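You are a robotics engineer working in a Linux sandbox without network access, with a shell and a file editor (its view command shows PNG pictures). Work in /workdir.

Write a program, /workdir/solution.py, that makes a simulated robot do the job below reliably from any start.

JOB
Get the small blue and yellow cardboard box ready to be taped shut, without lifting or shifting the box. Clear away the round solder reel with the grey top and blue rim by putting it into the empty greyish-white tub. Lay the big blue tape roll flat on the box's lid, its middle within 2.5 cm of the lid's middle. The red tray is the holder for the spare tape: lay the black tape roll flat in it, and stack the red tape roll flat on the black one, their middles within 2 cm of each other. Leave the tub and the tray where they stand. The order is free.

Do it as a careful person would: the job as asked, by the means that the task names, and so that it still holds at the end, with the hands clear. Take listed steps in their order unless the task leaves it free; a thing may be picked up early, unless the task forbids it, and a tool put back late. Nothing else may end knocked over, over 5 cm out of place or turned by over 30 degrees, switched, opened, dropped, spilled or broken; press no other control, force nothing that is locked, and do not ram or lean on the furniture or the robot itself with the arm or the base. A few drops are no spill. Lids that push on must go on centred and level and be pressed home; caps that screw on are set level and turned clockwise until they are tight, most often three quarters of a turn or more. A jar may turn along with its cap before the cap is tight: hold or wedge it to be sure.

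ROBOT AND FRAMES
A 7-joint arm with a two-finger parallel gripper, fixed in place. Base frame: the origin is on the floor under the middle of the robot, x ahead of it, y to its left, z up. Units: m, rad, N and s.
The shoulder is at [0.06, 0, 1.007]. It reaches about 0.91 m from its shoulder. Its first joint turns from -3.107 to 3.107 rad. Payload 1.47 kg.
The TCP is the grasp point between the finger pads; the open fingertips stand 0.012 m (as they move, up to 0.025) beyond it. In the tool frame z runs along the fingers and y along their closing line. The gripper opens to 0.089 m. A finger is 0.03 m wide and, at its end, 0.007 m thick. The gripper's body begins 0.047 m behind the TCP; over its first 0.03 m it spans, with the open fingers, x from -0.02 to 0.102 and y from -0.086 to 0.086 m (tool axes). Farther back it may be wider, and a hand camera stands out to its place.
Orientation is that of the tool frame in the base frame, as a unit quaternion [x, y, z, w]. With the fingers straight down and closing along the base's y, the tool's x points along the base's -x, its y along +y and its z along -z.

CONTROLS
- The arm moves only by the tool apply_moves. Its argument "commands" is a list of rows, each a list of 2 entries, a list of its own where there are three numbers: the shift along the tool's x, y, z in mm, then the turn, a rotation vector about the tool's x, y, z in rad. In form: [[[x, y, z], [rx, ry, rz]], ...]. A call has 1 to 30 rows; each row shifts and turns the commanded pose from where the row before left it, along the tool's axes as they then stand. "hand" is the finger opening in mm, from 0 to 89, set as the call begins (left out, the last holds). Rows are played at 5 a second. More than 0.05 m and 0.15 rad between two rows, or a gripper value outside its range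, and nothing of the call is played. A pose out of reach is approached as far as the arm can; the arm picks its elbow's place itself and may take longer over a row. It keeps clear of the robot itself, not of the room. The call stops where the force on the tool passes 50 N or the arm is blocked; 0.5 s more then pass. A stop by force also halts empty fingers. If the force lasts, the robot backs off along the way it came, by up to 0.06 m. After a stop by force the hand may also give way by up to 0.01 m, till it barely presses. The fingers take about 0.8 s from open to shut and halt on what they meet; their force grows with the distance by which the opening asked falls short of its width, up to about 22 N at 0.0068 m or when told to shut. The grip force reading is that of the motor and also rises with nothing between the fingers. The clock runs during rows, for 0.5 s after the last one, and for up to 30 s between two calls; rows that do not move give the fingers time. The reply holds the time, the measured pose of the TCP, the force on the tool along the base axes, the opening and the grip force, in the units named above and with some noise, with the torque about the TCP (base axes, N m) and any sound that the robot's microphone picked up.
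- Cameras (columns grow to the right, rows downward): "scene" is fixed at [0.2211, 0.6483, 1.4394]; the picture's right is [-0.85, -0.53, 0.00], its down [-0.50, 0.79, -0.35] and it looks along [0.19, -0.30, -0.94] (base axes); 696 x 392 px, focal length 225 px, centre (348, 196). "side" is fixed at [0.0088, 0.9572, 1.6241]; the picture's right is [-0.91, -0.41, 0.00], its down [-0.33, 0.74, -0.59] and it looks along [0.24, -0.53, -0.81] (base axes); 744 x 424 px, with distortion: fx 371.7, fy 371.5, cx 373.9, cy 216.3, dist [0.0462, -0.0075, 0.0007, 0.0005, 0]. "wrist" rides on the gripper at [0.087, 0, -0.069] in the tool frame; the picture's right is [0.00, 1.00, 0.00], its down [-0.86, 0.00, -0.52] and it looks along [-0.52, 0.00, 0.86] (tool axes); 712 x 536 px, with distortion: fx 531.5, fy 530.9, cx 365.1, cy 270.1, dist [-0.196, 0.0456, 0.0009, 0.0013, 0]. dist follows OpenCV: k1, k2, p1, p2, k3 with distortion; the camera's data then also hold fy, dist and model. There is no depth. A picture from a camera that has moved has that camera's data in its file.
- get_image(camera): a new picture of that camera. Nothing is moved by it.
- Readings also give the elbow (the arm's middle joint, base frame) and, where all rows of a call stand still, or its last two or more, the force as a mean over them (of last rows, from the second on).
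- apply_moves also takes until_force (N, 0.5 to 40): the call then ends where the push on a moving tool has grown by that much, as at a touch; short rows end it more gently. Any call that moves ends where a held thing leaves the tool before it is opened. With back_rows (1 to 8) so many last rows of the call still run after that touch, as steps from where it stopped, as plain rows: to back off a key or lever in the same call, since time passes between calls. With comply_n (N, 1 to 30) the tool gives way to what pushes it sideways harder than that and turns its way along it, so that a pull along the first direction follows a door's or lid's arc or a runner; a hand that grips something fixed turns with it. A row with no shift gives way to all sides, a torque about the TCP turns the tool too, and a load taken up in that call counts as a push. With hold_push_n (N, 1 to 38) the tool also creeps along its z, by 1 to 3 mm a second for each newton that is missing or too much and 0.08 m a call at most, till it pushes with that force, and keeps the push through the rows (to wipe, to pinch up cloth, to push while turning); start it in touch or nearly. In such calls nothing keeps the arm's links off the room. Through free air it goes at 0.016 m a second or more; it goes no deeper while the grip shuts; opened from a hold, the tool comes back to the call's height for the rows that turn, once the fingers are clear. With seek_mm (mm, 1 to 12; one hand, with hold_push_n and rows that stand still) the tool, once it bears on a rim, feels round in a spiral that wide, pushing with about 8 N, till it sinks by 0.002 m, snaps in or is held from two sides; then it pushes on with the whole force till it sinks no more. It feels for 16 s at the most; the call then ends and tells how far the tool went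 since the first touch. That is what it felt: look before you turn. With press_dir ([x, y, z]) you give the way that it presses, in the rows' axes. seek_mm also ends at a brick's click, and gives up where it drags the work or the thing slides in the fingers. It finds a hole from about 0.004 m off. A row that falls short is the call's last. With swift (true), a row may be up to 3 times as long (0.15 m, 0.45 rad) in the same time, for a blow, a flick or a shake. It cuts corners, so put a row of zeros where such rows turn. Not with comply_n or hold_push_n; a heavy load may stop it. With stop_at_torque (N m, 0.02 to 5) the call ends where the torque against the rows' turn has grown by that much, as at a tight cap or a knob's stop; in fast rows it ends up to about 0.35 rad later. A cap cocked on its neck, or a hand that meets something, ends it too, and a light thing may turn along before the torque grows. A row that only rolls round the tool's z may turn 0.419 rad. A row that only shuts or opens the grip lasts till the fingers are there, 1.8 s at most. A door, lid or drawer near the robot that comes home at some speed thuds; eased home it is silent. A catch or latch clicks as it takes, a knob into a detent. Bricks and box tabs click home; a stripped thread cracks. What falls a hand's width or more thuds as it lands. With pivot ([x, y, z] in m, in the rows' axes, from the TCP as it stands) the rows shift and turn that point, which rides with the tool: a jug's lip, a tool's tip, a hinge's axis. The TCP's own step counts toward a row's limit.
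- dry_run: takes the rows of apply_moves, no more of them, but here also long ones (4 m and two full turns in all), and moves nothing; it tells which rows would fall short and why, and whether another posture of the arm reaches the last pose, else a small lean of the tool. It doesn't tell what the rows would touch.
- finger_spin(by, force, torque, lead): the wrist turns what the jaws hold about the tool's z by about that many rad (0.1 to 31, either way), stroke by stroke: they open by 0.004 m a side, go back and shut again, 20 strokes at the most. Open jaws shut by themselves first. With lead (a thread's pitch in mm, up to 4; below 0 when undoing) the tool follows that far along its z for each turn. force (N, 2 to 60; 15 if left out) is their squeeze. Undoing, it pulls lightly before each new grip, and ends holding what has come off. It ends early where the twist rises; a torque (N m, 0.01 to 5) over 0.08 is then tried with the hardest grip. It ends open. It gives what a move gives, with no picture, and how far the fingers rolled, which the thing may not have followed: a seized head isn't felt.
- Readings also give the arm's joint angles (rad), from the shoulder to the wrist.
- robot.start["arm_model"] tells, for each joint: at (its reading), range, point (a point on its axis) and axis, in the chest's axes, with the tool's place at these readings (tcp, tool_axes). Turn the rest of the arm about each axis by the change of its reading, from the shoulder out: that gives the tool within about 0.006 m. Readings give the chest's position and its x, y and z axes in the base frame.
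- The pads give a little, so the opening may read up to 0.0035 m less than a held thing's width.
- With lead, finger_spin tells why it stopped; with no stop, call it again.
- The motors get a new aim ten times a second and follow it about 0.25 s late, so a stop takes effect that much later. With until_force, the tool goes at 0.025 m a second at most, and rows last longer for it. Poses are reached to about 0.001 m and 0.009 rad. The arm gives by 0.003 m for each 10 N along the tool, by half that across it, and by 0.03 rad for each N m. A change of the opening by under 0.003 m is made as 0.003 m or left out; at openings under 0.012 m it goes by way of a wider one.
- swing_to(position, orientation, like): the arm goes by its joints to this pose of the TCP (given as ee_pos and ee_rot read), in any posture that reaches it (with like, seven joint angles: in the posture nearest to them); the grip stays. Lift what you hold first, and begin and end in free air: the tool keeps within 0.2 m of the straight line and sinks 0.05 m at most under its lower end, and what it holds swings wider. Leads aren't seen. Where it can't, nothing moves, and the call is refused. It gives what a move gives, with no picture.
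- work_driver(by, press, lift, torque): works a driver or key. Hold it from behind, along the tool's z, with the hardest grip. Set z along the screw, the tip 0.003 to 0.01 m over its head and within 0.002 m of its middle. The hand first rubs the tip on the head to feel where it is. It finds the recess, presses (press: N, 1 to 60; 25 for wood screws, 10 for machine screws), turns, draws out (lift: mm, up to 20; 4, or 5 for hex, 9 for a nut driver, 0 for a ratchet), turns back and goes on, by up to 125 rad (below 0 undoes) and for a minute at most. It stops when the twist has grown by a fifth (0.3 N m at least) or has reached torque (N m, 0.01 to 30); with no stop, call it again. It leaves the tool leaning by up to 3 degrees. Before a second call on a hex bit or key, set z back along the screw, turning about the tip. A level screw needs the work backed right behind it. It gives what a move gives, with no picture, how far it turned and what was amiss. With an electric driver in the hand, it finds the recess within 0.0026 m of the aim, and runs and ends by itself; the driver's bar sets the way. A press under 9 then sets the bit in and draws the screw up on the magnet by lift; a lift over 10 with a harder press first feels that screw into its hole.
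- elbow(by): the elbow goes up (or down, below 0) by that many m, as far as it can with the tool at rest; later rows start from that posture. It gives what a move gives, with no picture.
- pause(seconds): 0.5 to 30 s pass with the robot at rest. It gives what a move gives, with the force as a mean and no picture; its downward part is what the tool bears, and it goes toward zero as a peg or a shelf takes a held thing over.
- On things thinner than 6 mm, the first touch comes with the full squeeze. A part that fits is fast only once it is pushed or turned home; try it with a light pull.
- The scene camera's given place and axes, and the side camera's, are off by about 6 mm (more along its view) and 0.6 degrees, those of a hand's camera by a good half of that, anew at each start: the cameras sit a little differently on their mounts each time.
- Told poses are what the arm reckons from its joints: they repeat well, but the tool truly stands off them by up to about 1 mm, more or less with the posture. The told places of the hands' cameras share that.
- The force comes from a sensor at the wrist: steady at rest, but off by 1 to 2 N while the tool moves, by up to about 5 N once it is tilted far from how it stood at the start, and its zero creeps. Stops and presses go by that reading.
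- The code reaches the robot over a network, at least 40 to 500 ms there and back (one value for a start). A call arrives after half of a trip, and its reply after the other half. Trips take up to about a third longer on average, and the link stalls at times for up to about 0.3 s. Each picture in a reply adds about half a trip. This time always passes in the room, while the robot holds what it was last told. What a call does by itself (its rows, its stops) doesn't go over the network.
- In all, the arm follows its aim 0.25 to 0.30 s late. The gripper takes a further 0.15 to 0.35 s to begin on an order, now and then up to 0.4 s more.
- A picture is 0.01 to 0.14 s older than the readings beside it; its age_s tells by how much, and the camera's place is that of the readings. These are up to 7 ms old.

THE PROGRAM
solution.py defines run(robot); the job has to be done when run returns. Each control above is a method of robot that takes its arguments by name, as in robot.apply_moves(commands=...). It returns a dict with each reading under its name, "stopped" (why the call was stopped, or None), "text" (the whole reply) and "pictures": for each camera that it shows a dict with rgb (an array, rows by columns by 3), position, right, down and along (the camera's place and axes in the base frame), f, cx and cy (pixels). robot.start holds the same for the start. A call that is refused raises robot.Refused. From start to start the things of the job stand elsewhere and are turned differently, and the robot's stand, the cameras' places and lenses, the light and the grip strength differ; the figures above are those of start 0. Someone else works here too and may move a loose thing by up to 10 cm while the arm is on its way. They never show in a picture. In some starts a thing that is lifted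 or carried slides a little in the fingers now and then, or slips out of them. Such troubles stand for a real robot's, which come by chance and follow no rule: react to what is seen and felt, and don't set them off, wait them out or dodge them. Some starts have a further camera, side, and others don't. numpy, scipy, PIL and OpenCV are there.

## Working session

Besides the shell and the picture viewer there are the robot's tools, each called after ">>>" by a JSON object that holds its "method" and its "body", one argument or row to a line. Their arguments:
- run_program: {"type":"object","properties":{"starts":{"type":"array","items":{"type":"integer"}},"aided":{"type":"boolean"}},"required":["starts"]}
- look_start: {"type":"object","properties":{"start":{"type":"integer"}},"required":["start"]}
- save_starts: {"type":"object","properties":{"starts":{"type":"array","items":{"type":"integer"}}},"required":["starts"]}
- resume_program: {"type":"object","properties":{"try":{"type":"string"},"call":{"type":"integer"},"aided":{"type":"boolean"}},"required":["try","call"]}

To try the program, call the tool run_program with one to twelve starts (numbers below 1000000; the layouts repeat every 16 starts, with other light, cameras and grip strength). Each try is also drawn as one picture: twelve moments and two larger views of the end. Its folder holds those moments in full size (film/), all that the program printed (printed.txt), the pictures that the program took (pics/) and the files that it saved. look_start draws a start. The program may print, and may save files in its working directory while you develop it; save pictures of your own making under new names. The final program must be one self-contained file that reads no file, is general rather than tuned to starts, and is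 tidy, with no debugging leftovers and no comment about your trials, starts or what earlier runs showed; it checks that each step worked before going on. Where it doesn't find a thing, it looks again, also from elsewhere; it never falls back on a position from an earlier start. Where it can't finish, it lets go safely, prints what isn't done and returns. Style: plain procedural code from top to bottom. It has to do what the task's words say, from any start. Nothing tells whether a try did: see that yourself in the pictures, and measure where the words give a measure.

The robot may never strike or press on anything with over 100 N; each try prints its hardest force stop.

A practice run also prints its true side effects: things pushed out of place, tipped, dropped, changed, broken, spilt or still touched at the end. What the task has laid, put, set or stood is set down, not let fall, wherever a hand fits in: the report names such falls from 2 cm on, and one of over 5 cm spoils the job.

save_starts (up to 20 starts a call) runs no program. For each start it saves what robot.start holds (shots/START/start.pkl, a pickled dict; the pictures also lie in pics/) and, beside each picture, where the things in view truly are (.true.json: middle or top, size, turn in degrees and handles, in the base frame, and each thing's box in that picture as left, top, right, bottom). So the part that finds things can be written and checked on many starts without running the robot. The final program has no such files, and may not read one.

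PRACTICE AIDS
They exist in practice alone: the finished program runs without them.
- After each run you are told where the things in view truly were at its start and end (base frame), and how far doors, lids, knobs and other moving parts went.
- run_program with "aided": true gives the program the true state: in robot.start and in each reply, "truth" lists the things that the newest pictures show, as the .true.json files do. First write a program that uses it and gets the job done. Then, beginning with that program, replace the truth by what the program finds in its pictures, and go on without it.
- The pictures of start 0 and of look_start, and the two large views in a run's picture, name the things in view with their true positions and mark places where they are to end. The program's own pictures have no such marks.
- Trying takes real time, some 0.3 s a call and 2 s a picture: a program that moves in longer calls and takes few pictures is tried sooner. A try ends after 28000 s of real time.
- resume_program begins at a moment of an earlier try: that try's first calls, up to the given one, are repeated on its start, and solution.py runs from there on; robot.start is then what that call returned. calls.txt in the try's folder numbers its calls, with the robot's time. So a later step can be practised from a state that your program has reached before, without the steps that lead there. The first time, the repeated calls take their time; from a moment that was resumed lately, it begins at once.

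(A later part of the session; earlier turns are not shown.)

>>> {"method": "run_program", "body": {
  "starts": [33,34,35,36,37,38,39,40]
}}

```text
start 33: the program ran to its end; ended at 190 s after 116 calls; force stops 0; side effects: none; picture: runs/007_start33/film.png
truly, at the start (base frame, m): solder reel middle [0.389, 0.46, 0.762], turned 135.0 degrees; white parts tub middle [0.326, 0.556, 0.75], turned 170.0 degrees; blue tape roll middle [0.213, 0.473, 0.735], turned -130.0 degrees; flux paste box middle [0.389, 0.46, 0.735], turned 135.0 degrees; insulating tape middle [0.716, 0.142, 0.729], turned 8.0 degrees; red parts tray top [0.518, 0.335, 0.724], turned 17.0 degrees; insulating tape middle [0.718, 0.353, 0.729], turned -161.0 degrees; lid middle [0.601, 0.438, 0.863], turned -45.0 degrees; lid middle [0.552, 0.488, 0.863], turned -45.0 degrees; red parts tray middle [0.518, 0.335, 0.729], turned 17.0 degrees; distilled water bottle middle [0.601, 0.438, 0.794], turned -45.0 degrees; alcohol bottle middle [0.552, 0.488, 0.794], turned -45.0 degrees
truly, at the end (base frame, m): solder reel middle [0.326, 0.557, 0.736], turned 123.0 degrees; white parts tub middle [0.326, 0.556, 0.75], turned 170.0 degrees; blue tape roll middle [0.388, 0.46, 0.765], turned -151.0 degrees; flux paste box middle [0.389, 0.46, 0.735], turned 135.0 degrees; insulating tape middle [0.517, 0.336, 0.733], turned 2.0 degrees; red parts tray top [0.518, 0.335, 0.724], turned 17.0 degrees; insulating tape middle [0.517, 0.336, 0.752], turned -179.0 degrees; lid middle [0.552, 0.488, 0.863], turned -45.0 degrees; lid middle [0.601, 0.438, 0.863], turned -45.0 degrees; alcohol bottle middle [0.552, 0.488, 0.794], turned -45.0 degrees; glass dish middle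 [0.493, 0.542, 0.737], turned 135.0 degrees; distilled water bottle middle [0.601, 0.438, 0.794], turned -45.0 degrees; board scrubbing brush middle [0.351, 0.641, 0.728], turned 135.0 degrees; red parts tray middle [0.518, 0.335, 0.729], turned 17.0 degrees; scorched short fuse middle [0.387, 0.68, 0.725], turned 143.0 degrees; smoky plastic pot middle [0.598, 0.644, 0.745], turned 135.0 degrees
truly, parts that move: wire clip jaw turns from 0 (shut) to 26 (open) degrees: -0 at the start, -0 to -0 on the way, -0 at the end

start 34: the program ran to its end; ended at 155 s after 102 calls; force stops 0; side effects: none; picture: runs/007_start34/film.png
truly, at the start (base frame, m): solder reel middle [0.354, 0.566, 0.762], turned 135.0 degrees; white parts tub middle [0.083, 0.752, 0.75], turned 105.0 degrees; blue tape roll middle [0.268, 0.647, 0.735], turned 55.0 degrees; flux paste box middle [0.354, 0.566, 0.735], turned 135.0 degrees; insulating tape middle [0.701, 0.231, 0.729], turned -60.0 degrees; red parts tray top [0.402, 0.425, 0.724], turned 39.0 degrees; insulating tape middle [0.648, 0.095, 0.729], turned 32.0 degrees; lid middle [0.566, 0.544, 0.863], turned -45.0 degrees; red parts tray middle [0.402, 0.425, 0.729], turned 39.0 degrees; lid middle [0.516, 0.594, 0.863], turned -45.0 degrees; distilled water bottle middle [0.566, 0.544, 0.794], turned -45.0 degrees; disc thermostat middle [0.728, 0.368, 0.729], turned 135.0 degrees; alcohol bottle middle [0.516, 0.594, 0.794], turned -45.0 degrees; grey AA cell middle [0.767, 0.317, 0.731], turned 135.0 degrees; new short pink fuse middle [0.746, 0.385, 0.727], turned 135.0 degrees; blue AA cell middle [0.787, 0.337, 0.731], turned 135.0 degrees
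truly, at the end (base frame, m): solder reel middle [0.084, 0.752, 0.736], turned 162.0 degrees; white parts tub middle [0.083, 0.752, 0.75], turned 104.0 degrees; blue tape roll middle [0.354, 0.565, 0.765], turned 45.0 degrees; flux paste box middle [0.353, 0.566, 0.735], turned 135.0 degrees; insulating tape middle [0.403, 0.426, 0.733], turned -29.0 degrees; red parts tray top [0.402, 0.425, 0.724], turned 39.0 degrees; insulating tape middle [0.404, 0.426, 0.752], turned 74.0 degrees; lid middle [0.516, 0.594, 0.863], turned -45.0 degrees; lid middle [0.566, 0.544, 0.863], turned -45.0 degrees; alcohol bottle middle [0.516, 0.594, 0.794], turned -45.0 degrees; glass dish middle [0.458, 0.648, 0.737], turned 135.0 degrees; distilled water bottle middle [0.566, 0.544, 0.794], turned -45.0 degrees; red parts tray middle [0.402, 0.425, 0.729], turned 39.0 degrees; board scrubbing brush middle [0.316, 0.747, 0.728], turned 135.0 degrees; scorched short fuse middle [0.351, 0.786, 0.725], turned 143.0 degrees; smoky plastic pot middle [0.562, 0.75, 0.745], turned 135.0 degrees

start 35: the program ran to its end; ended at 191 s after 115 calls; force stops 0; side effects: none; picture: runs/007_start35/film.png
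truly, at the start (base frame, m): solder reel middle [0.318, 0.46, 0.762], turned 135.0 degrees; white parts tub middle [0.074, 0.753, 0.75], turned 112.0 degrees; blue tape roll middle [0.129, 0.594, 0.735], turned 38.0 degrees; flux paste box middle [0.318, 0.46, 0.735], turned 135.0 degrees; insulating tape middle [0.626, 0.112, 0.729], turned 15.0 degrees; red parts tray top [0.409, 0.362, 0.724], turned -152.0 degrees; insulating tape middle [0.501, 0.218, 0.729], turned 176.0 degrees; lid middle [0.53, 0.438, 0.863], turned -45.0 degrees; lid middle [0.481, 0.488, 0.863], turned -45.0 degrees; red parts tray middle [0.409, 0.362, 0.729], turned -152.0 degrees; distilled water bottle middle [0.53, 0.438, 0.794], turned -45.0 degrees; alcohol bottle middle [0.481, 0.488, 0.794], turned -45.0 degrees; disc thermostat middle [0.693, 0.262, 0.729], turned 135.0 degrees; new short pink fuse middle [0.711, 0.279, 0.727], turned 135.0 degrees; grey AA cell middle [0.732, 0.211, 0.731], turned 135.0 degrees; blue spare relay middle [0.73, 0.299, 0.732], turned 135.0 degrees
truly, at the end (base frame, m): solder reel middle [0.078, 0.751, 0.736], turned 161.0 degrees; white parts tub middle [0.074, 0.753, 0.75], turned 112.0 degrees; blue tape roll middle [0.318, 0.459, 0.765], turned 12.0 degrees; flux paste box middle [0.318, 0.46, 0.735], turned 135.0 degrees; insulating tape middle [0.41, 0.362, 0.733], turned 12.0 degrees; red parts tray top [0.409, 0.362, 0.724], turned -152.0 degrees; insulating tape middle [0.41, 0.361, 0.752], turned 151.0 degrees; lid middle [0.481, 0.488, 0.863], turned -45.0 degrees; lid middle [0.53, 0.438, 0.863], turned -45.0 degrees; alcohol bottle middle [0.481, 0.488, 0.794], turned -45.0 degrees; glass dish middle [0.422, 0.542, 0.737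], turned 135.0 degrees; red parts tray middle [0.409, 0.362, 0.729], turned -152.0 degrees; distilled water bottle middle [0.53, 0.438, 0.794], turned -45.0 degrees; board scrubbing brush middle [0.281, 0.641, 0.728], turned 135.0 degrees; smoky plastic pot middle [0.527, 0.644, 0.745], turned 135.0 degrees; transistor packet middle [0.573, 0.559, 0.728], turned 135.0 degrees
truly, parts that move: wire clip jaw turns from 0 (shut) to 26 (open) degrees: -0 at the start, -0 to -0 on the way, -0 at the end; temperature dial turns from -120 (shut) to 120 (open) degrees: -120 at the start, -120 to -120 on the way, -120 at the end

start 36: the program ran to its end; ended at 157 s after 102 calls; force stops 0; side effects: none; picture: runs/007_start36/film.png
truly, at the start (base frame, m): solder reel middle [0.354, 0.566, 0.762], turned 135.0 degrees; white parts tub middle [0.071, 0.808, 0.75], turned 61.0 degrees; blue tape roll middle [0.088, 0.652, 0.735], turned -33.0 degrees; flux paste box middle [0.354, 0.566, 0.735], turned 135.0 degrees; insulating tape middle [0.614, 0.461, 0.729], turned 128.0 degrees; red parts tray top [0.397, 0.385, 0.724], turned -148.0 degrees; insulating tape middle [0.558, 0.226, 0.729], turned 88.0 degrees
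truly, at the end (base frame, m): solder reel middle [0.077, 0.808, 0.736], turned 168.0 degrees; white parts tub middle [0.072, 0.808, 0.75], turned 64.0 degrees; blue tape roll middle [0.354, 0.565, 0.765], turned -57.0 degrees; flux paste box middle [0.354, 0.566, 0.735], turned 135.0 degrees; insulating tape middle [0.398, 0.384, 0.733], turned 107.0 degrees; red parts tray top [0.397, 0.385, 0.724], turned -148.0 degrees; insulating tape middle [0.398, 0.383, 0.752], turned 112.0 degrees; lid middle [0.516, 0.594, 0.863], turned -45.0 degrees; lid middle [0.566, 0.544, 0.863], turned -45.0 degrees; alcohol bottle middle [0.516, 0.594, 0.794], turned -45.0 degrees; glass dish middle [0.458, 0.648, 0.737], turned 135.0 degrees; distilled water bottle middle [0.566, 0.544, 0.794], turned -45.0 degrees; board scrubbing brush middle [0.316, 0.747, 0.728], turned 135.0 degrees; red parts tray middle [0.397, 0.385, 0.729], turned -148.0 degrees; smoky plastic pot middle [0.562, 0.75, 0.745], turned 135.0 degrees; transistor packet middle [0.608, 0.665, 0.728], turned 135.0 degrees

start 37: the program ran to its end; ended at 225 s after 132 calls; force stops 0; side effects: none; picture: runs/007_start37/film.png
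truly, at the start (base frame, m): solder reel middle [0.354, 0.495, 0.762], turned 135.0 degrees; white parts tub middle [0.152, 0.773, 0.75], turned -47.0 degrees; blue tape roll middle [0.17, 0.518, 0.735], turned 106.0 degrees; flux paste box middle [0.354, 0.495, 0.735], turned 135.0 degrees; insulating tape middle [0.646, 0.383, 0.729], turned 82.0 degrees; red parts tray top [0.448, 0.338, 0.724], turned 78.0 degrees; insulating tape middle [0.514, 0.179, 0.729], turned 67.0 degrees; board scrubbing brush middle [0.316, 0.677, 0.728], turned 135.0 degrees; lid middle [0.516, 0.523, 0.863], turned -45.0 degrees; scorched short fuse middle [0.351, 0.715, 0.725], turned 143.0 degrees; glass dish middle [0.458, 0.578, 0.737], turned 135.0 degrees; alcohol bottle middle [0.516, 0.523, 0.794], turned -45.0 degrees; red parts tray middle [0.448, 0.338, 0.729], turned 78.0 degrees; lid middle [0.566, 0.474, 0.863], turned -45.0 degrees
truly, at the end (base frame, m): solder reel middle [0.155, 0.772, 0.736], turned 162.0 degrees; white parts tub middle [0.152, 0.773, 0.75], turned -47.0 degrees; blue tape roll middle [0.354, 0.494, 0.765], turned 88.0 degrees; flux paste box middle [0.354, 0.495, 0.735], turned 135.0 degrees; insulating tape middle [0.449, 0.338, 0.733], turned 117.0 degrees; red parts tray top [0.448, 0.338, 0.724], turned 78.0 degrees; insulating tape middle [0.45, 0.337, 0.752], turned 86.0 degrees; lid middle [0.516, 0.523, 0.863], turned -45.0 degrees; lid middle [0.566, 0.474, 0.863], turned -45.0 degrees; alcohol bottle middle [0.516, 0.523, 0.794], turned -45.0 degrees; glass dish middle [0.458, 0.578, 0.737], turned 135.0 degrees; distilled water bottle middle [0.566, 0.474, 0.794], turned -45.0 degrees; board scrubbing brush middle [0.316,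 0.677, 0.728], turned 135.0 degrees; red parts tray middle [0.448, 0.338, 0.729], turned 78.0 degrees; scorched short fuse middle [0.351, 0.715, 0.725], turned 143.0 degrees; smoky plastic pot middle [0.562, 0.68, 0.745], turned 135.0 degrees
truly, parts that move: wire clip jaw turns from 0 (shut) to 26 (open) degrees: -0 at the start, -0 to -0 on the way, -0 at the end
The black left the fingers. [0.646 0.379 0.789 1.273 0.047] 0.0484 stopped in row 3: the held thing left the tool; the commanded pose is now the measured one
The red left the fingers. [0.515 0.177 0.791 0.372 0.001] 0.0411 stopped in row 3: the held thing left the tool; the commanded pose is now the measured one

start 38: the program ran to its end; ended at 200 s after 118 calls; force stops 0; side effects: none; picture: runs/007_start38/film.png
truly, at the start (base frame, m): solder reel middle [0.389, 0.46, 0.762], turned 135.0 degrees; white parts tub middle [0.126, 0.617, 0.75], turned 101.0 degrees; blue tape roll middle [0.284, 0.569, 0.735], turned 84.0 degrees; flux paste box middle [0.389, 0.46, 0.735], turned 135.0 degrees; insulating tape middle [0.687, 0.37, 0.729], turned -178.0 degrees; red parts tray top [0.602, 0.265, 0.724], turned 152.0 degrees; insulating tape middle [0.522, 0.144, 0.729], turned 137.0 degrees; red parts tray middle [0.602, 0.265, 0.729], turned 152.0 degrees; lid middle [0.601, 0.438, 0.863], turned -45.0 degrees
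truly, at the end (base frame, m): solder reel middle [0.127, 0.616, 0.736], turned 162.0 degrees; white parts tub middle [0.126, 0.617, 0.75], turned 101.0 degrees; blue tape roll middle [0.389, 0.458, 0.765], turned 72.0 degrees; flux paste box middle [0.389, 0.459, 0.735], turned 135.0 degrees; insulating tape middle [0.602, 0.265, 0.733], turned 135.0 degrees; red parts tray top [0.602, 0.265, 0.724], turned 152.0 degrees; insulating tape middle [0.602, 0.265, 0.752], turned 146.0 degrees; lid middle [0.552, 0.488, 0.863], turned -45.0 degrees; lid middle [0.601, 0.438, 0.863], turned -45.0 degrees; alcohol bottle middle [0.552, 0.488, 0.794], turned -45.0 degrees; glass dish middle [0.493, 0.542, 0.737], turned 135.0 degrees; distilled water bottle middle [0.601, 0.438, 0.794], turned -45.0 degrees; board scrubbing brush middle [0.351, 0.641, 0.728], turned 135.0 degrees; smoky plastic pot middle [0.598, 0.644, 0.745], turned 135.0 degrees; transistor packet middle [0.643, 0.559, 0.728], turned 135.0 degrees; pink knob middle [0.589, 0.653, 0.732], turned 135.0 degrees
truly, parts that move: wire clip jaw turns from 0 (shut) to 26 (open) degrees: -0 at the start, -0 to -0 on the way, -0 at the end
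The black left the fingers. [0.686 0.363 0.79  1.406 0.198] 0.0 stopped in row 1: the held thing left the tool; the commanded pose is now the measured one

start 39: the program ran to its end; ended at 199 s after 101 calls; force stops 0; side effects: none; picture: runs/007_start39/film.png
truly, at the start (base frame, m): solder reel middle [0.318, 0.46, 0.762], turned 135.0 degrees; white parts tub middle [0.078, 0.611, 0.75], turned 127.0 degrees; blue tape roll middle [0.153, 0.508, 0.735], turned 158.0 degrees; flux paste box middle [0.318, 0.46, 0.735], turned 135.0 degrees; insulating tape middle [0.561, 0.345, 0.729], turned 80.0 degrees; red parts tray top [0.362, 0.256, 0.724], turned 64.0 degrees; insulating tape middle [0.458, 0.153, 0.729], turned 5.0 degrees; lid middle [0.481, 0.488, 0.863], turned -45.0 degrees; red parts tray middle [0.362, 0.256, 0.729], turned 64.0 degrees; lid middle [0.53, 0.438, 0.863], turned -45.0 degrees; alcohol bottle middle [0.481, 0.488, 0.794], turned -45.0 degrees; distilled water bottle middle [0.53, 0.438, 0.794], turned -45.0 degrees; glass dish middle [0.422, 0.542, 0.737], turned 135.0 degrees; board scrubbing brush middle [0.281, 0.641, 0.728], turned 135.0 degrees
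truly, at the end (base frame, m): solder reel middle [0.078, 0.611, 0.736], turned 164.0 degrees; white parts tub middle [0.078, 0.611, 0.75], turned 127.0 degrees; blue tape roll middle [0.318, 0.46, 0.765], turned 139.0 degrees; flux paste box middle [0.318, 0.46, 0.735], turned 135.0 degrees; insulating tape middle [0.362, 0.257, 0.733], turned 66.0 degrees; red parts tray top [0.362, 0.256, 0.724], turned 64.0 degrees; insulating tape middle [0.361, 0.258, 0.752], turned 34.0 degrees; lid middle [0.481, 0.488, 0.863], turned -45.0 degrees; lid middle [0.53, 0.438, 0.863], turned -45.0 degrees; alcohol bottle middle [0.481, 0.488, 0.794], turned -45.0 degrees; glass dish middle [0.422, 0.542, 0.737], turned 135.0 degrees; distilled water bottle middle [0.53, 0.438, 0.794], turned -45.0 degrees; board scrubbing brush middle [0.281, 0.641, 0.728], turned 135.0 degrees; red parts tray middle [0.362, 0.256, 0.729], turned 64.0 degrees; scorched short fuse middle [0.316, 0.68, 0.725], turned 143.0 degrees; smoky plastic pot middle [0.527, 0.644, 0.745], turned 135.0 degrees
truly, parts that move: wire clip jaw turns from 0 (shut) to 26 (open) degrees: -0 at the start, -0 to -0 on the way, -0 at the end

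start 40: the program ran to its end; ended at 169 s after 115 calls; force stops 0; side effects: none; picture: runs/007_start40/film.png
truly, at the start (base frame, m): solder reel middle [0.354, 0.424, 0.762], turned 135.0 degrees; white parts tub middle [0.141, 0.636, 0.75], turned -135.0 degrees; blue tape roll middle [0.197, 0.513, 0.735], turned 129.0 degrees; flux paste box middle [0.354, 0.424, 0.735], turned 135.0 degrees; insulating tape middle [0.477, 0.375, 0.729], turned 20.0 degrees; red parts tray top [0.371, 0.243, 0.724], turned -112.0 degrees; insulating tape middle [0.489, 0.134, 0.729], turned 56.0 degrees; red parts tray middle [0.371, 0.243, 0.729], turned -112.0 degrees; lid middle [0.566, 0.403, 0.863], turned -45.0 degrees; lid middle [0.516, 0.453, 0.863], turned -45.0 degrees; distilled water bottle middle [0.566, 0.403, 0.794], turned -45.0 degrees; alcohol bottle middle [0.516, 0.453, 0.794], turned -45.0 degrees
truly, at the end (base frame, m): solder reel middle [0.14, 0.636, 0.736], turned 159.0 degrees; white parts tub middle [0.141, 0.636, 0.75], turned -135.0 degrees; blue tape roll middle [0.353, 0.424, 0.765], turned 109.0 degrees; flux paste box middle [0.353, 0.424, 0.735], turned 135.0 degrees; insulating tape middle [0.37, 0.243, 0.733], turned 17.0 degrees; red parts tray top [0.371, 0.243, 0.724], turned -112.0 degrees; insulating tape middle [0.369, 0.242, 0.752], turned 77.0 degrees; lid middle [0.516, 0.453, 0.863], turned -45.0 degrees; lid middle [0.566, 0.403, 0.863], turned -45.0 degrees; alcohol bottle middle [0.516, 0.453, 0.794], turned -45.0 degrees; glass dish middle [0.458, 0.507, 0.737], turned 135.0 degrees; distilled water bottle middle [0.566, 0.403, 0.794], turned -45.0 degrees; board scrubbing brush middle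 [0.316, 0.606, 0.728], turned 135.0 degrees; red parts tray middle [0.371, 0.243, 0.729], turned -112.0 degrees; scorched short fuse middle [0.351, 0.644, 0.725], turned 143.0 degrees; smoky plastic pot middle [0.562, 0.609, 0.745], turned 135.0 degrees
```

```bash
cd /workdir && cat runs/007_start37/dbg.txt | cut -c1-230; echo; cat runs/007_start38/dbg.txt | cut -c1-230 | head -40
```

```text
[9 15.6] mount [-0.0016  0.0017  0.0027] bench 0.719 {'black': [0.646, 0.38, 0.74], 'red': [0.515, 0.178, 0.74], 'blue': [0.174, 0.518, 0.756], 'reel': [0.355, 0.494, 0.774], 'tub': [0.154, 0.771, 0.782], 'box': [0.355, 0.493, 0.7
[11 28.4]   sight tray: (array([0.4491, 0.3368, 0.7376]), array([0., 0., 1.]), 1.0, 1.0)
[11 28.4] bench 0.7196465497830864
[11 28.4]   plan black: [1.27 0.05 0.  ] clear 0.033
[16 36.0]   sight black: (array([0.6468, 0.3815, 0.7393]), array([0., 0., 1.]), 1.0, 1.0)
[19 40.9]   sight black: (array([0.6464, 0.3818, 0.7393]), array([0., 0., 1.]), 1.0, 1.0)
[21 44.8]   carry [0.646 0.379 0.79  1.273 0.045]
[22 46.5] !! stopped in row 3: the held thing left the tool; the commanded pose is now the measured one [0.0, 0.1, -0.4] 0.0484 []
[22 46.5] The black left the fingers. [0.646 0.379 0.789 1.273 0.047] 0.0484 stopped in row 3: the held thing left the tool; the commanded pose is now the measured one
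[26 53.1]   sight black: (array([0.6557, 0.385 , 0.7392]), array([0., 0., 1.]), 1.0, 1.0)
[26 53.1]   plan black: [0.22 0.1  0.  ] clear 0.027
[31 60.1]   sight black: (array([0.6555, 0.3853, 0.7393]), array([0., 0., 1.]), 1.0, 1.0)
[34 65.8]   sight black: (array([0.6553, 0.3856, 0.7391]), array([0., 0., 1.]), 1.0, 1.0)
[36 70.4]   carry [0.654 0.385 0.805 0.217 0.105]
[37 71.9]   carry [0.551 0.325 0.805 0.217 0.105]
[38 74.0]   carry [0.432 0.322 0.805 0.713 0.104]
[40 76.0]   hold black: [ 0.0006 -0.      0.0069] [ 0.11 -0.01 -0.99] (1.0, 1.0) 0.0605
[40 76.0]   sight tray: (array([0.4488, 0.3369, 0.7369]), array([0., 0., 1.]), 1.0, 0.62)
[43 83.8] !! stopped in row 8: the force on the tool changed by as much as was asked; the commanded pose now lies on the row's line, as far along as the tool got [0.3, -0.1, 0.3] 0.0605 []
[43 83.8]   lowered [0.3 0.3 0.6] [0.3, -0.1, 0.3] 0.0605 stopped in row 8: the force on the tool changed by as much as was asked; the commanded pose now lies on the row's line, as far along as the tool got
[49 92.2]   sight black: (array([0.4498, 0.3367, 0.7433]), array([0., 0., 1.]), 1.0, 1.0)
[49 92.2]   plan red: [0.37 0.   0.  ] clear 0.049
[54 99.2]   sight red: (array([0.5142, 0.1779, 0.7393]), array([0., 0., 1.]), 0.98, 1.0)
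[57 103.9]   sight red: (array([0.5141, 0.1782, 0.7391]), array([0., 0., 1.]), 0.97, 1.0)
[59 107.7]   carry [ 0.515  0.178  0.792  0.372 -0.001]
[60 109.4] !! stopped in row 3: the held thing left the tool; the commanded pose is now the measured one [0.5, 0.0, -0.3] 0.0411 []
[60 109.4] The red left the fingers. [0.515 0.177 0.791 0.372 0.001] 0.0411 stopped in row 3: the held thing left the tool; the commanded pose is now the measured one
[64 115.0]   sight red: (array([0.5163, 0.1639, 0.7394]), array([0., 0., 1.]), 0.98, 1.0)
[64 115.0]   plan red: [0.34 0.   0.  ] clear 0.063
[69 121.8]   sight red: (array([0.516 , 0.1641, 0.7389]), array([0., 0., 1.]), 0.99, 1.0)
[72 126.4]   sight red: (array([0.516 , 0.1643, 0.739 ]), array([0., 0., 1.]), 0.97, 1.0)
[74 130.2]   carry [ 0.516  0.163  0.79   0.346 -0.002]
[75 131.7]   carry [ 0.438  0.327  0.809  0.712 -0.001]
[77 134.6]   hold red: [0.0005 0.     0.0064] [-0. -0. -1.] (0.96, 0.88) 0.0601
[77 134.6]   sight black: (array([0.4495, 0.3367, 0.7433]), array([0., 0., 1.]), 1.0, 0.59)
[80 141.4] !! stopped in row 7: the force on the tool changed by as much as was asked; the commanded pose now lies on the row's line, as far along as the tool got [0.4, 0.2, 0.4] 0.0601 []
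[80 141.4]   lowered [ 0.6 -0.4  2.3] [0.4, 0.2, 0.4] 0.0601 stopped in row 7: the force on the tool changed by as much as was asked; the commanded pose now lies on the row's line, as far along as the tool got
[86 149.8]   sight red: (array([0.4507, 0.3361, 0.7621]), array([0., 0., 1.]), 0.9, 1.0)
[86 149.8]   plan reel: [1.03 0.35 0.  ] clear 0.02
[91 156.8]   sight reel: (array([0.3544, 0.4943, 0.7742]), array([0., 0., 1.]), 0.96, 1.0)
[94 161.2]   sight reel: (array([0.3544, 0.4941, 0.7742]), array([0., 0., 1.]), 0.89, 1.0)
[96 165.0]   carry [0.35  0.488 0.801 1.032 0.35 ]
[97 166.1]   carry [0.149 0.729 0.848 1.449 0.35 ]
[99 170.2]   hold reel: [0.0028 0.     0.0144] [ 0.34 -0.   -0.94] (0.89, 0.81) 0.0563
[99 170.2]   sight tub: (array([0.1534, 0.7722, 0.7804]), array([0., 0., 1.]), 0.95, 0.72)
[102 177.3]   lowered [ 0.6 -0.3  0.3] [0.2, 0.1, -1.4] 0.0561 None
[108 185.1]   sight reel: (array([0.1563, 0.7711, 0.7479]), array([0., 0., 1.]), 0.82, 1.0)
[108 185.1]   plan blue: [ 1.35  0.   -1.  ] clear 0.053
[113 193.2]   sight blue: (array([0.1715, 0.5178, 0.7501]), array([0., 0., 1.]), 0.99, 0.91)
[116 198.6]   sight blue: (array([0.1713, 0.5182, 0.7503]), array([0., 0., 1.]), 0.91, 0.61)
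[118 202.4]   carry [0.206 0.51  0.797 1.355 0.   ]
[119 203.9]   carry [ 0.377  0.461  0.818  1.032 -0.   ]
[121 206.6]   hold blue: [ 0.0008 -0.0345  0.0017] [ 0.01 -0.   -1.  ] (0.87, 0.53) 0.0231
[121 206.6]   sight box: (array([0.3545, 0.4939, 0.7488]), array([0., 0., 1.]), 0.97, 0.48)
[124 213.4] !! stopped in row 8: the force on the tool changed by as much as was asked; the commanded pose now lies on the row's line, as far along as the tool got [0.4, 0.5, -1.5] 0.0231 []
[124 213.4]   lowered [-0.1 -0.5  1.4] [0.4, 0.5, -1.5] 0.0231 stopped in row 8: the force on the tool changed by as much as was asked; the commanded pose now lies on the row's line, as far along as the tool got
[130 222.2]   sight blue: (array([0.3548, 0.4928, 0.7804]), array([0., 0., 1.]), 0.92, 1.0)
[132 224.8] Done: lay the black tape in the tray
[132 224.8] Done: stack the red tape on the black one
[132 224.8] Done: put the solder reel into the tub
[132 224.8] Done: lay the blue roll on the box

[10 18.5] mount [-0.0081  0.0001  0.0072] bench 0.724 {'black': [0.684, 0.367, 0.742], 'red': [0.521, 0.143, 0.742], 'blue': [0.284, 0.567, 0.752], 'reel': [0.389, 0.458, 0.777], 'tub': [0.127, 0.613, 0.782], 'box': [0.388, 0.458,
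[12 33.0]   sight tray: (array([0.6012, 0.2643, 0.7378]), array([0., 0., 1.]), 1.0, 1.0)
[12 33.0] bench 0.7197941157770549
[12 33.0]   plan black: [1.4 0.2 0. ] clear 0.031
[17 40.9]   sight black: (array([0.6871, 0.3689, 0.7396]), array([0., 0., 1.]), 1.0, 1.0)
[20 47.1]   sight black: (array([0.6867, 0.3692, 0.7394]), array([0., 0., 1.]), 1.0, 1.0)
[22 50.6]   carry [0.687 0.364 0.79  1.406 0.198]
[23 52.1]   carry [0.573 0.25  0.79  0.455 0.202]
[24 52.8] !! stopped in row 1: the held thing left the tool; the commanded pose is now the measured one [0.1, -0.4, -0.4] 0.0 []
[24 52.8] The black left the fingers. [0.686 0.363 0.79  1.406 0.198] 0.0 stopped in row 1: the held thing left the tool; the commanded pose is now the measured one
[28 59.7]   sight black: (array([0.6779, 0.3688, 0.7397]), array([0., 0., 1.]), 1.0, 1.0)
[28 59.7]   plan black: [1.59 0.2  0.  ] clear 0.03
[33 67.6]   sight black: (array([0.6792, 0.3689, 0.7397]), array([0., 0., 1.]), 1.0, 1.0)
[36 72.2]   sight black: (array([0.6791, 0.3692, 0.7395]), array([0., 0., 1.]), 1.0, 1.0)
[38 75.7]   carry [0.678 0.364 0.789 1.586 0.2  ]
[39 77.2]   carry [0.573 0.251 0.789 0.455 0.199]
[41 80.8]   hold black: [ 0.0043 -0.0001  0.0062] [ 0.2  -0.01 -0.98] (1.0, 1.0) 0.0607
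[41 80.8]   sight tray: (array([0.6015, 0.2646, 0.7368]), array([0., 0., 1.]), 1.0, 0.5)
[44 87.9] !! stopped in row 10: the force on the tool changed by as much as was asked; the commanded pose now lies on the row's line, as far along as the tool got [0.5, -0.2, 0.1] 0.0607 []
[44 87.9]   lowered [0.6 0.1 0.6] [0.5, -0.2, 0.1] 0.0607 stopped in row 10: the force on the tool changed by as much as was asked; the commanded pose now lies on the row's line, as far along as the tool got
[50 95.9]   sight black: (array([0.6018, 0.2638, 0.7437]), array([0., 0., 1.]), 1.0, 1.0)
[50 95.9]   plan red: [0.3 0.  0. ] clear 0.04
[55 102.3]   sight red: (array([0.5216, 0.1437, 0.7392]), array([0., 0., 1.]), 0.99, 1.0)
[58 106.9]   sight red: (array([0.5218, 0.144 , 0.7392]), array([0., 0., 1.]), 0.97, 1.0)
[60 110.4]   carry [ 0.521  0.145  0.789  0.301 -0.001]
[61 111.8]   carry [ 0.589  0.257  0.808  0.454 -0.001]
[63 114.0]   hold red: [-0.0003 -0.0001  0.0057] [ 0.   -0.01 -1.  ] (0.9, 0.89) 0.062
[63 114.0]   sight black: (array([0.602 , 0.264 , 0.7435]), array([0., 0., 1.]), 1.0, 0.58)
[66 121.4] !! stopped in row 11: the force on the tool changed by as much as was asked; the commanded pose now lies on the row's line, as far along as the tool got [0.2, -0.4, 0.2] 0.062 []
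[66 121.4]   lowered [ 0.1  0.5 -0.1] [0.2, -0.4, 0.2] 0.062 stopped in row 11: the force on the tool changed by as much as was asked; the commanded pose now lies on the row's line, as far along as the tool got
[72 129.4]   sight red: (array([0.6021, 0.2637, 0.7619]), array([0., 0., 1.]), 0.89, 1.0)
[72 129.4]   plan reel: [0.95 0.   0.  ] clear 0.024
[77 136.8]   sight reel: (array([0.389 , 0.4587, 0.7745]), array([0., 0., 1.]), 0.95, 1.0)
[80 141.1]   sight reel: (array([0.389 , 0.4588, 0.7745]), array([0., 0., 1.]), 0.92, 1.0)
[82 144.7]   carry [0.389 0.459 0.803 0.951 0.002]
[83 145.8]   carry [0.126 0.598 0.845 1.462 0.002]
[85 149.8]   hold reel: [-0.0003  0.      0.0139] [ 0.01  0.   -1.  ] (0.93, 0.8) 0.0561
[85 149.8]   sight tub: (array([0.1263, 0.6156, 0.7806]), array([0., 0., 1.]), 0.92, 0.68)
[88 156.0]   lowered [ 0.1  0.2 -0.5] [0.2, -0.4, -1.3] 0.0561 None
[94 163.5]   sight reel: (array([0.1273, 0.6144, 0.7477]), array([0., 0., 1.]), 0.91, 1.0)
```

```bash
cd /workdir && ls runs/007_start37 runs/007_start37/pics; cat runs/007_start37/printed.txt; head -50 runs/007_start37/calls.txt | cut -c1-200
```

```text
runs/007_start37:
calls.txt
dbg.txt
film
film.png
pics
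printed.txt
solution.py

runs/007_start37/pics:
000_scene.json
000_scene.png
000_side.json
000_side.png
000_wrist.json
000_wrist.png
004_wrist.json
004_wrist.png
006_wrist.json
006_wrist.png
009_wrist.json
009_wrist.png
011_wrist.json
011_wrist.png
014_wrist.json
014_wrist.png
020_wrist.json
020_wrist.png
024_wrist.json
024_wrist.png
033_wrist.json
033_wrist.png
039_wrist.json
039_wrist.png
043_wrist.json
043_wrist.png
050_wrist.json
050_wrist.png
062_wrist.json
062_wrist.png
068_wrist.json
068_wrist.png
072_wrist.json
072_wrist.png
080_wrist.json
080_wrist.png
087_wrist.json
087_wrist.png
090_wrist.json
090_wrist.png
096_wrist.json
096_wrist.png
107_wrist.json
107_wrist.png
113_wrist.json
113_wrist.png
116_wrist.json
116_wrist.png
122_wrist.json
122_wrist.png
133_wrist.json
133_wrist.png
138_wrist.json
138_wrist.png
142_wrist.json
142_wrist.png
148_wrist.json
148_wrist.png
158_wrist.json
158_wrist.png
The black left the fingers. [0.646 0.379 0.789 1.273 0.047] 0.0484 stopped in row 3: the held thing left the tool; the commanded pose is now the measured one
The red left the fingers. [0.515 0.177 0.791 0.372 0.001] 0.0411 stopped in row 3: the held thing left the tool; the commanded pose is now the measured one
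1 0.9 s apply_moves
2 5.8 s apply_moves
3 6.1 s get_image
4 9.1 s apply_moves
5 9.4 s get_image
6 12.3 s apply_moves
7 12.7 s get_image
8 15.6 s apply_moves
9 15.9 s get_image
10 28.4 s apply_moves
11 28.8 s get_image
12 30.2 s apply_moves
13 32.8 s apply_moves
14 34.5 s apply_moves
15 36.0 s apply_moves
16 36.3 s get_image
17 37.6 s apply_moves
18 40.9 s apply_moves
19 41.3 s get_image
20 43.7 s apply_moves
21 44.8 s apply_moves
22 46.5 s apply_moves
23 48.4 s apply_moves
24 50.5 s apply_moves
25 53.1 s apply_moves
26 53.5 s get_image
27 54.9 s apply_moves
28 56.8 s apply_moves
29 58.6 s apply_moves
30 60.1 s apply_moves
31 60.5 s get_image
32 62.5 s apply_moves
33 65.8 s apply_moves
34 66.1 s get_image
35 69.3 s apply_moves
36 70.4 s apply_moves
37 71.9 s apply_moves
38 74.0 s apply_moves
39 76.0 s apply_moves
40 76.4 s get_image
41 78.0 s apply_moves
42 81.5 s apply_moves
43 83.8 s apply_moves
44 85.3 s apply_moves
45 87.4 s apply_moves
46 89.2 s apply_moves
47 90.7 s apply_moves
48 92.2 s apply_moves
49 92.5 s get_image
50 94.0 s apply_moves
```

```bash
cd /workdir && for s in 33 35 40; do echo == $s; grep -v "carry\|lowered\|force on the tool changed" runs/007_start$s/dbg.txt | cut -c1-130 | sed 's/array//g' | head -14; done; grep -c . runs/007_start*/dbg.txt; grep "grip failed" runs/007_start*/dbg.txt
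```

```text
== 33
[10 18.4] mount [-0.0038 -0.0019  0.0014] bench 0.721 {'black': [0.715, 0.145, 0.741], 'red': [0.716, 0.355, 0.741], 'blue': [0.21
[12 31.9]   sight tray: (([0.5164, 0.3363, 0.7382]), ([0., 0., 1.]), 1.0, 1.0)
[12 31.9] bench 0.7202280856230695
[12 31.9]   plan black: [0.22 0.   0.  ] clear 0.108
[17 39.5]   sight black: (([0.7156, 0.1431, 0.7399]), ([0., 0., 1.]), 1.0, 1.0)
[20 44.0]   sight black: (([0.7158, 0.143 , 0.74  ]), ([0., 0., 1.]), 1.0, 1.0)
[25 52.8]   hold black: [0.0002 0.0001 0.0067] [ 0.01  0.01 -1.  ] (1.0, 1.0) 0.0616
[25 52.8]   sight tray: (([0.5167, 0.3364, 0.7377]), ([0., 0., 1.]), 1.0, 0.64)
[34 68.2]   sight black: (([0.5161, 0.3371, 0.7438]), ([0., 0., 1.]), 1.0, 1.0)
[34 68.2]   plan red: [0.5 0.2 0. ] clear 0.031
[39 74.8]   sight red: (([0.7166, 0.3539, 0.7395]), ([0., 0., 1.]), 0.99, 1.0)
[42 80.9]   sight red: None
[42 80.9]   grip failed True None 0.0797 None
[47 87.1]   sight red: (([0.6341, 0.3407, 0.7404]), ([0., 0., 1.]), 1.0, 1.0)
== 35
[10 18.2] mount [-0.0016 -0.0016 -0.0002] bench 0.721 {'black': [0.626, 0.11, 0.74], 'red': [0.501, 0.216, 0.741], 'blue': [0.128,
[12 31.1]   sight tray: (([0.4087, 0.3605, 0.7377]), ([0., 0., 1.]), 1.0, 1.0)
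[12 31.1] bench 0.7196610965490478
[12 31.1]   plan black: [0.19 0.   0.  ] clear 0.086
[17 38.7]   sight black: (([0.6262, 0.1107, 0.7396]), ([0., 0., 1.]), 1.0, 1.0)
[20 43.0]   sight black: None
[25 49.6]   sight black: (([0.6045, 0.0399, 0.7398]), ([0., 0., 1.]), 1.0, 1.0)
[25 49.6]   plan black: [0.07 0.   0.  ] clear 0.11
[30 55.8]   sight black: (([0.6043, 0.0398, 0.7391]), ([0., 0., 1.]), 1.0, 1.0)
[33 60.2]   sight black: (([0.6047, 0.0401, 0.7392]), ([0., 0., 1.]), 1.0, 1.0)
[38 69.8]   hold black: [0.0003 0.     0.006 ] [ 0.01 -0.   -1.  ] (0.97, 1.0) 0.0608
[38 69.8]   sight tray: (([0.4085, 0.3615, 0.7369]), ([0., 0., 1.]), 1.0, 0.6)
[47 85.9]   sight black: (([0.4099, 0.3603, 0.7435]), ([0., 0., 1.]), 1.0, 1.0)
[47 85.9]   plan red: [0.46 0.   0.  ] clear 0.058
== 40
[10 16.8] mount [-0.0048 -0.0012  0.003 ] bench 0.718 {'black': [0.478, 0.376, 0.739], 'red': [0.489, 0.134, 0.738], 'blue': [0.19
[12 30.0]   sight tray: (([0.3707, 0.2423, 0.7366]), ([0., 0., 1.]), 1.0, 1.0)
[12 30.0] bench 0.7185971516741366
[12 30.0]   plan black: [0.21 0.6  0.  ] clear 0.017
[17 36.4]   sight black: (([0.4767, 0.3753, 0.7386]), ([0., 0., 1.]), 1.0, 1.0)
[20 40.2]   sight black: None
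[25 47.1]   sight black: (([0.4512, 0.3283, 0.7387]), ([0., 0., 1.]), 1.0, 1.0)
[25 47.1]   plan black: [0.7  0.35 0.  ] clear 0.03
[30 52.5]   sight black: (([0.4508, 0.328 , 0.7384]), ([0., 0., 1.]), 1.0, 1.0)
[33 56.3]   sight black: (([0.4507, 0.3279, 0.7386]), ([0., 0., 1.]), 1.0, 1.0)
[38 62.8]   hold black: [0.0039 0.0001 0.0102] [ 0.34  0.   -0.94] (0.99, 1.0) 0.0612
[38 62.8]   sight tray: (([0.3703, 0.2422, 0.7367]), ([0., 0., 1.]), 1.0, 0.56)
[47 76.0]   sight black: (([0.3693, 0.2432, 0.7428]), ([0., 0., 1.]), 1.0, 1.0)
[47 76.0]   plan red: [0.3 0.  0. ] clear 0.048
runs/007_start33/dbg.txt:52
runs/007_start34/dbg.txt:46
runs/007_start35/dbg.txt:52
runs/007_start36/dbg.txt:47
runs/007_start37/dbg.txt:61
runs/007_start38/dbg.txt:54
runs/007_start39/dbg.txt:46
runs/007_start40/dbg.txt:52
runs/007_start33/dbg.txt:[42 80.9]   grip failed True None 0.0797 None
runs/007_start35/dbg.txt:[20 43.0]   grip failed False None 0.08 stopped in row 12: the force on the tool changed by as much as was asked; the commanded pose now lies on the row's line, as far along as the tool got
runs/007_start40/dbg.txt:[20 40.2]   grip failed False None 0.0799 stopped in row 11: the force on the tool changed by as much as was asked; the commanded pose now lies on the row's line, as far along as the tool got
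```

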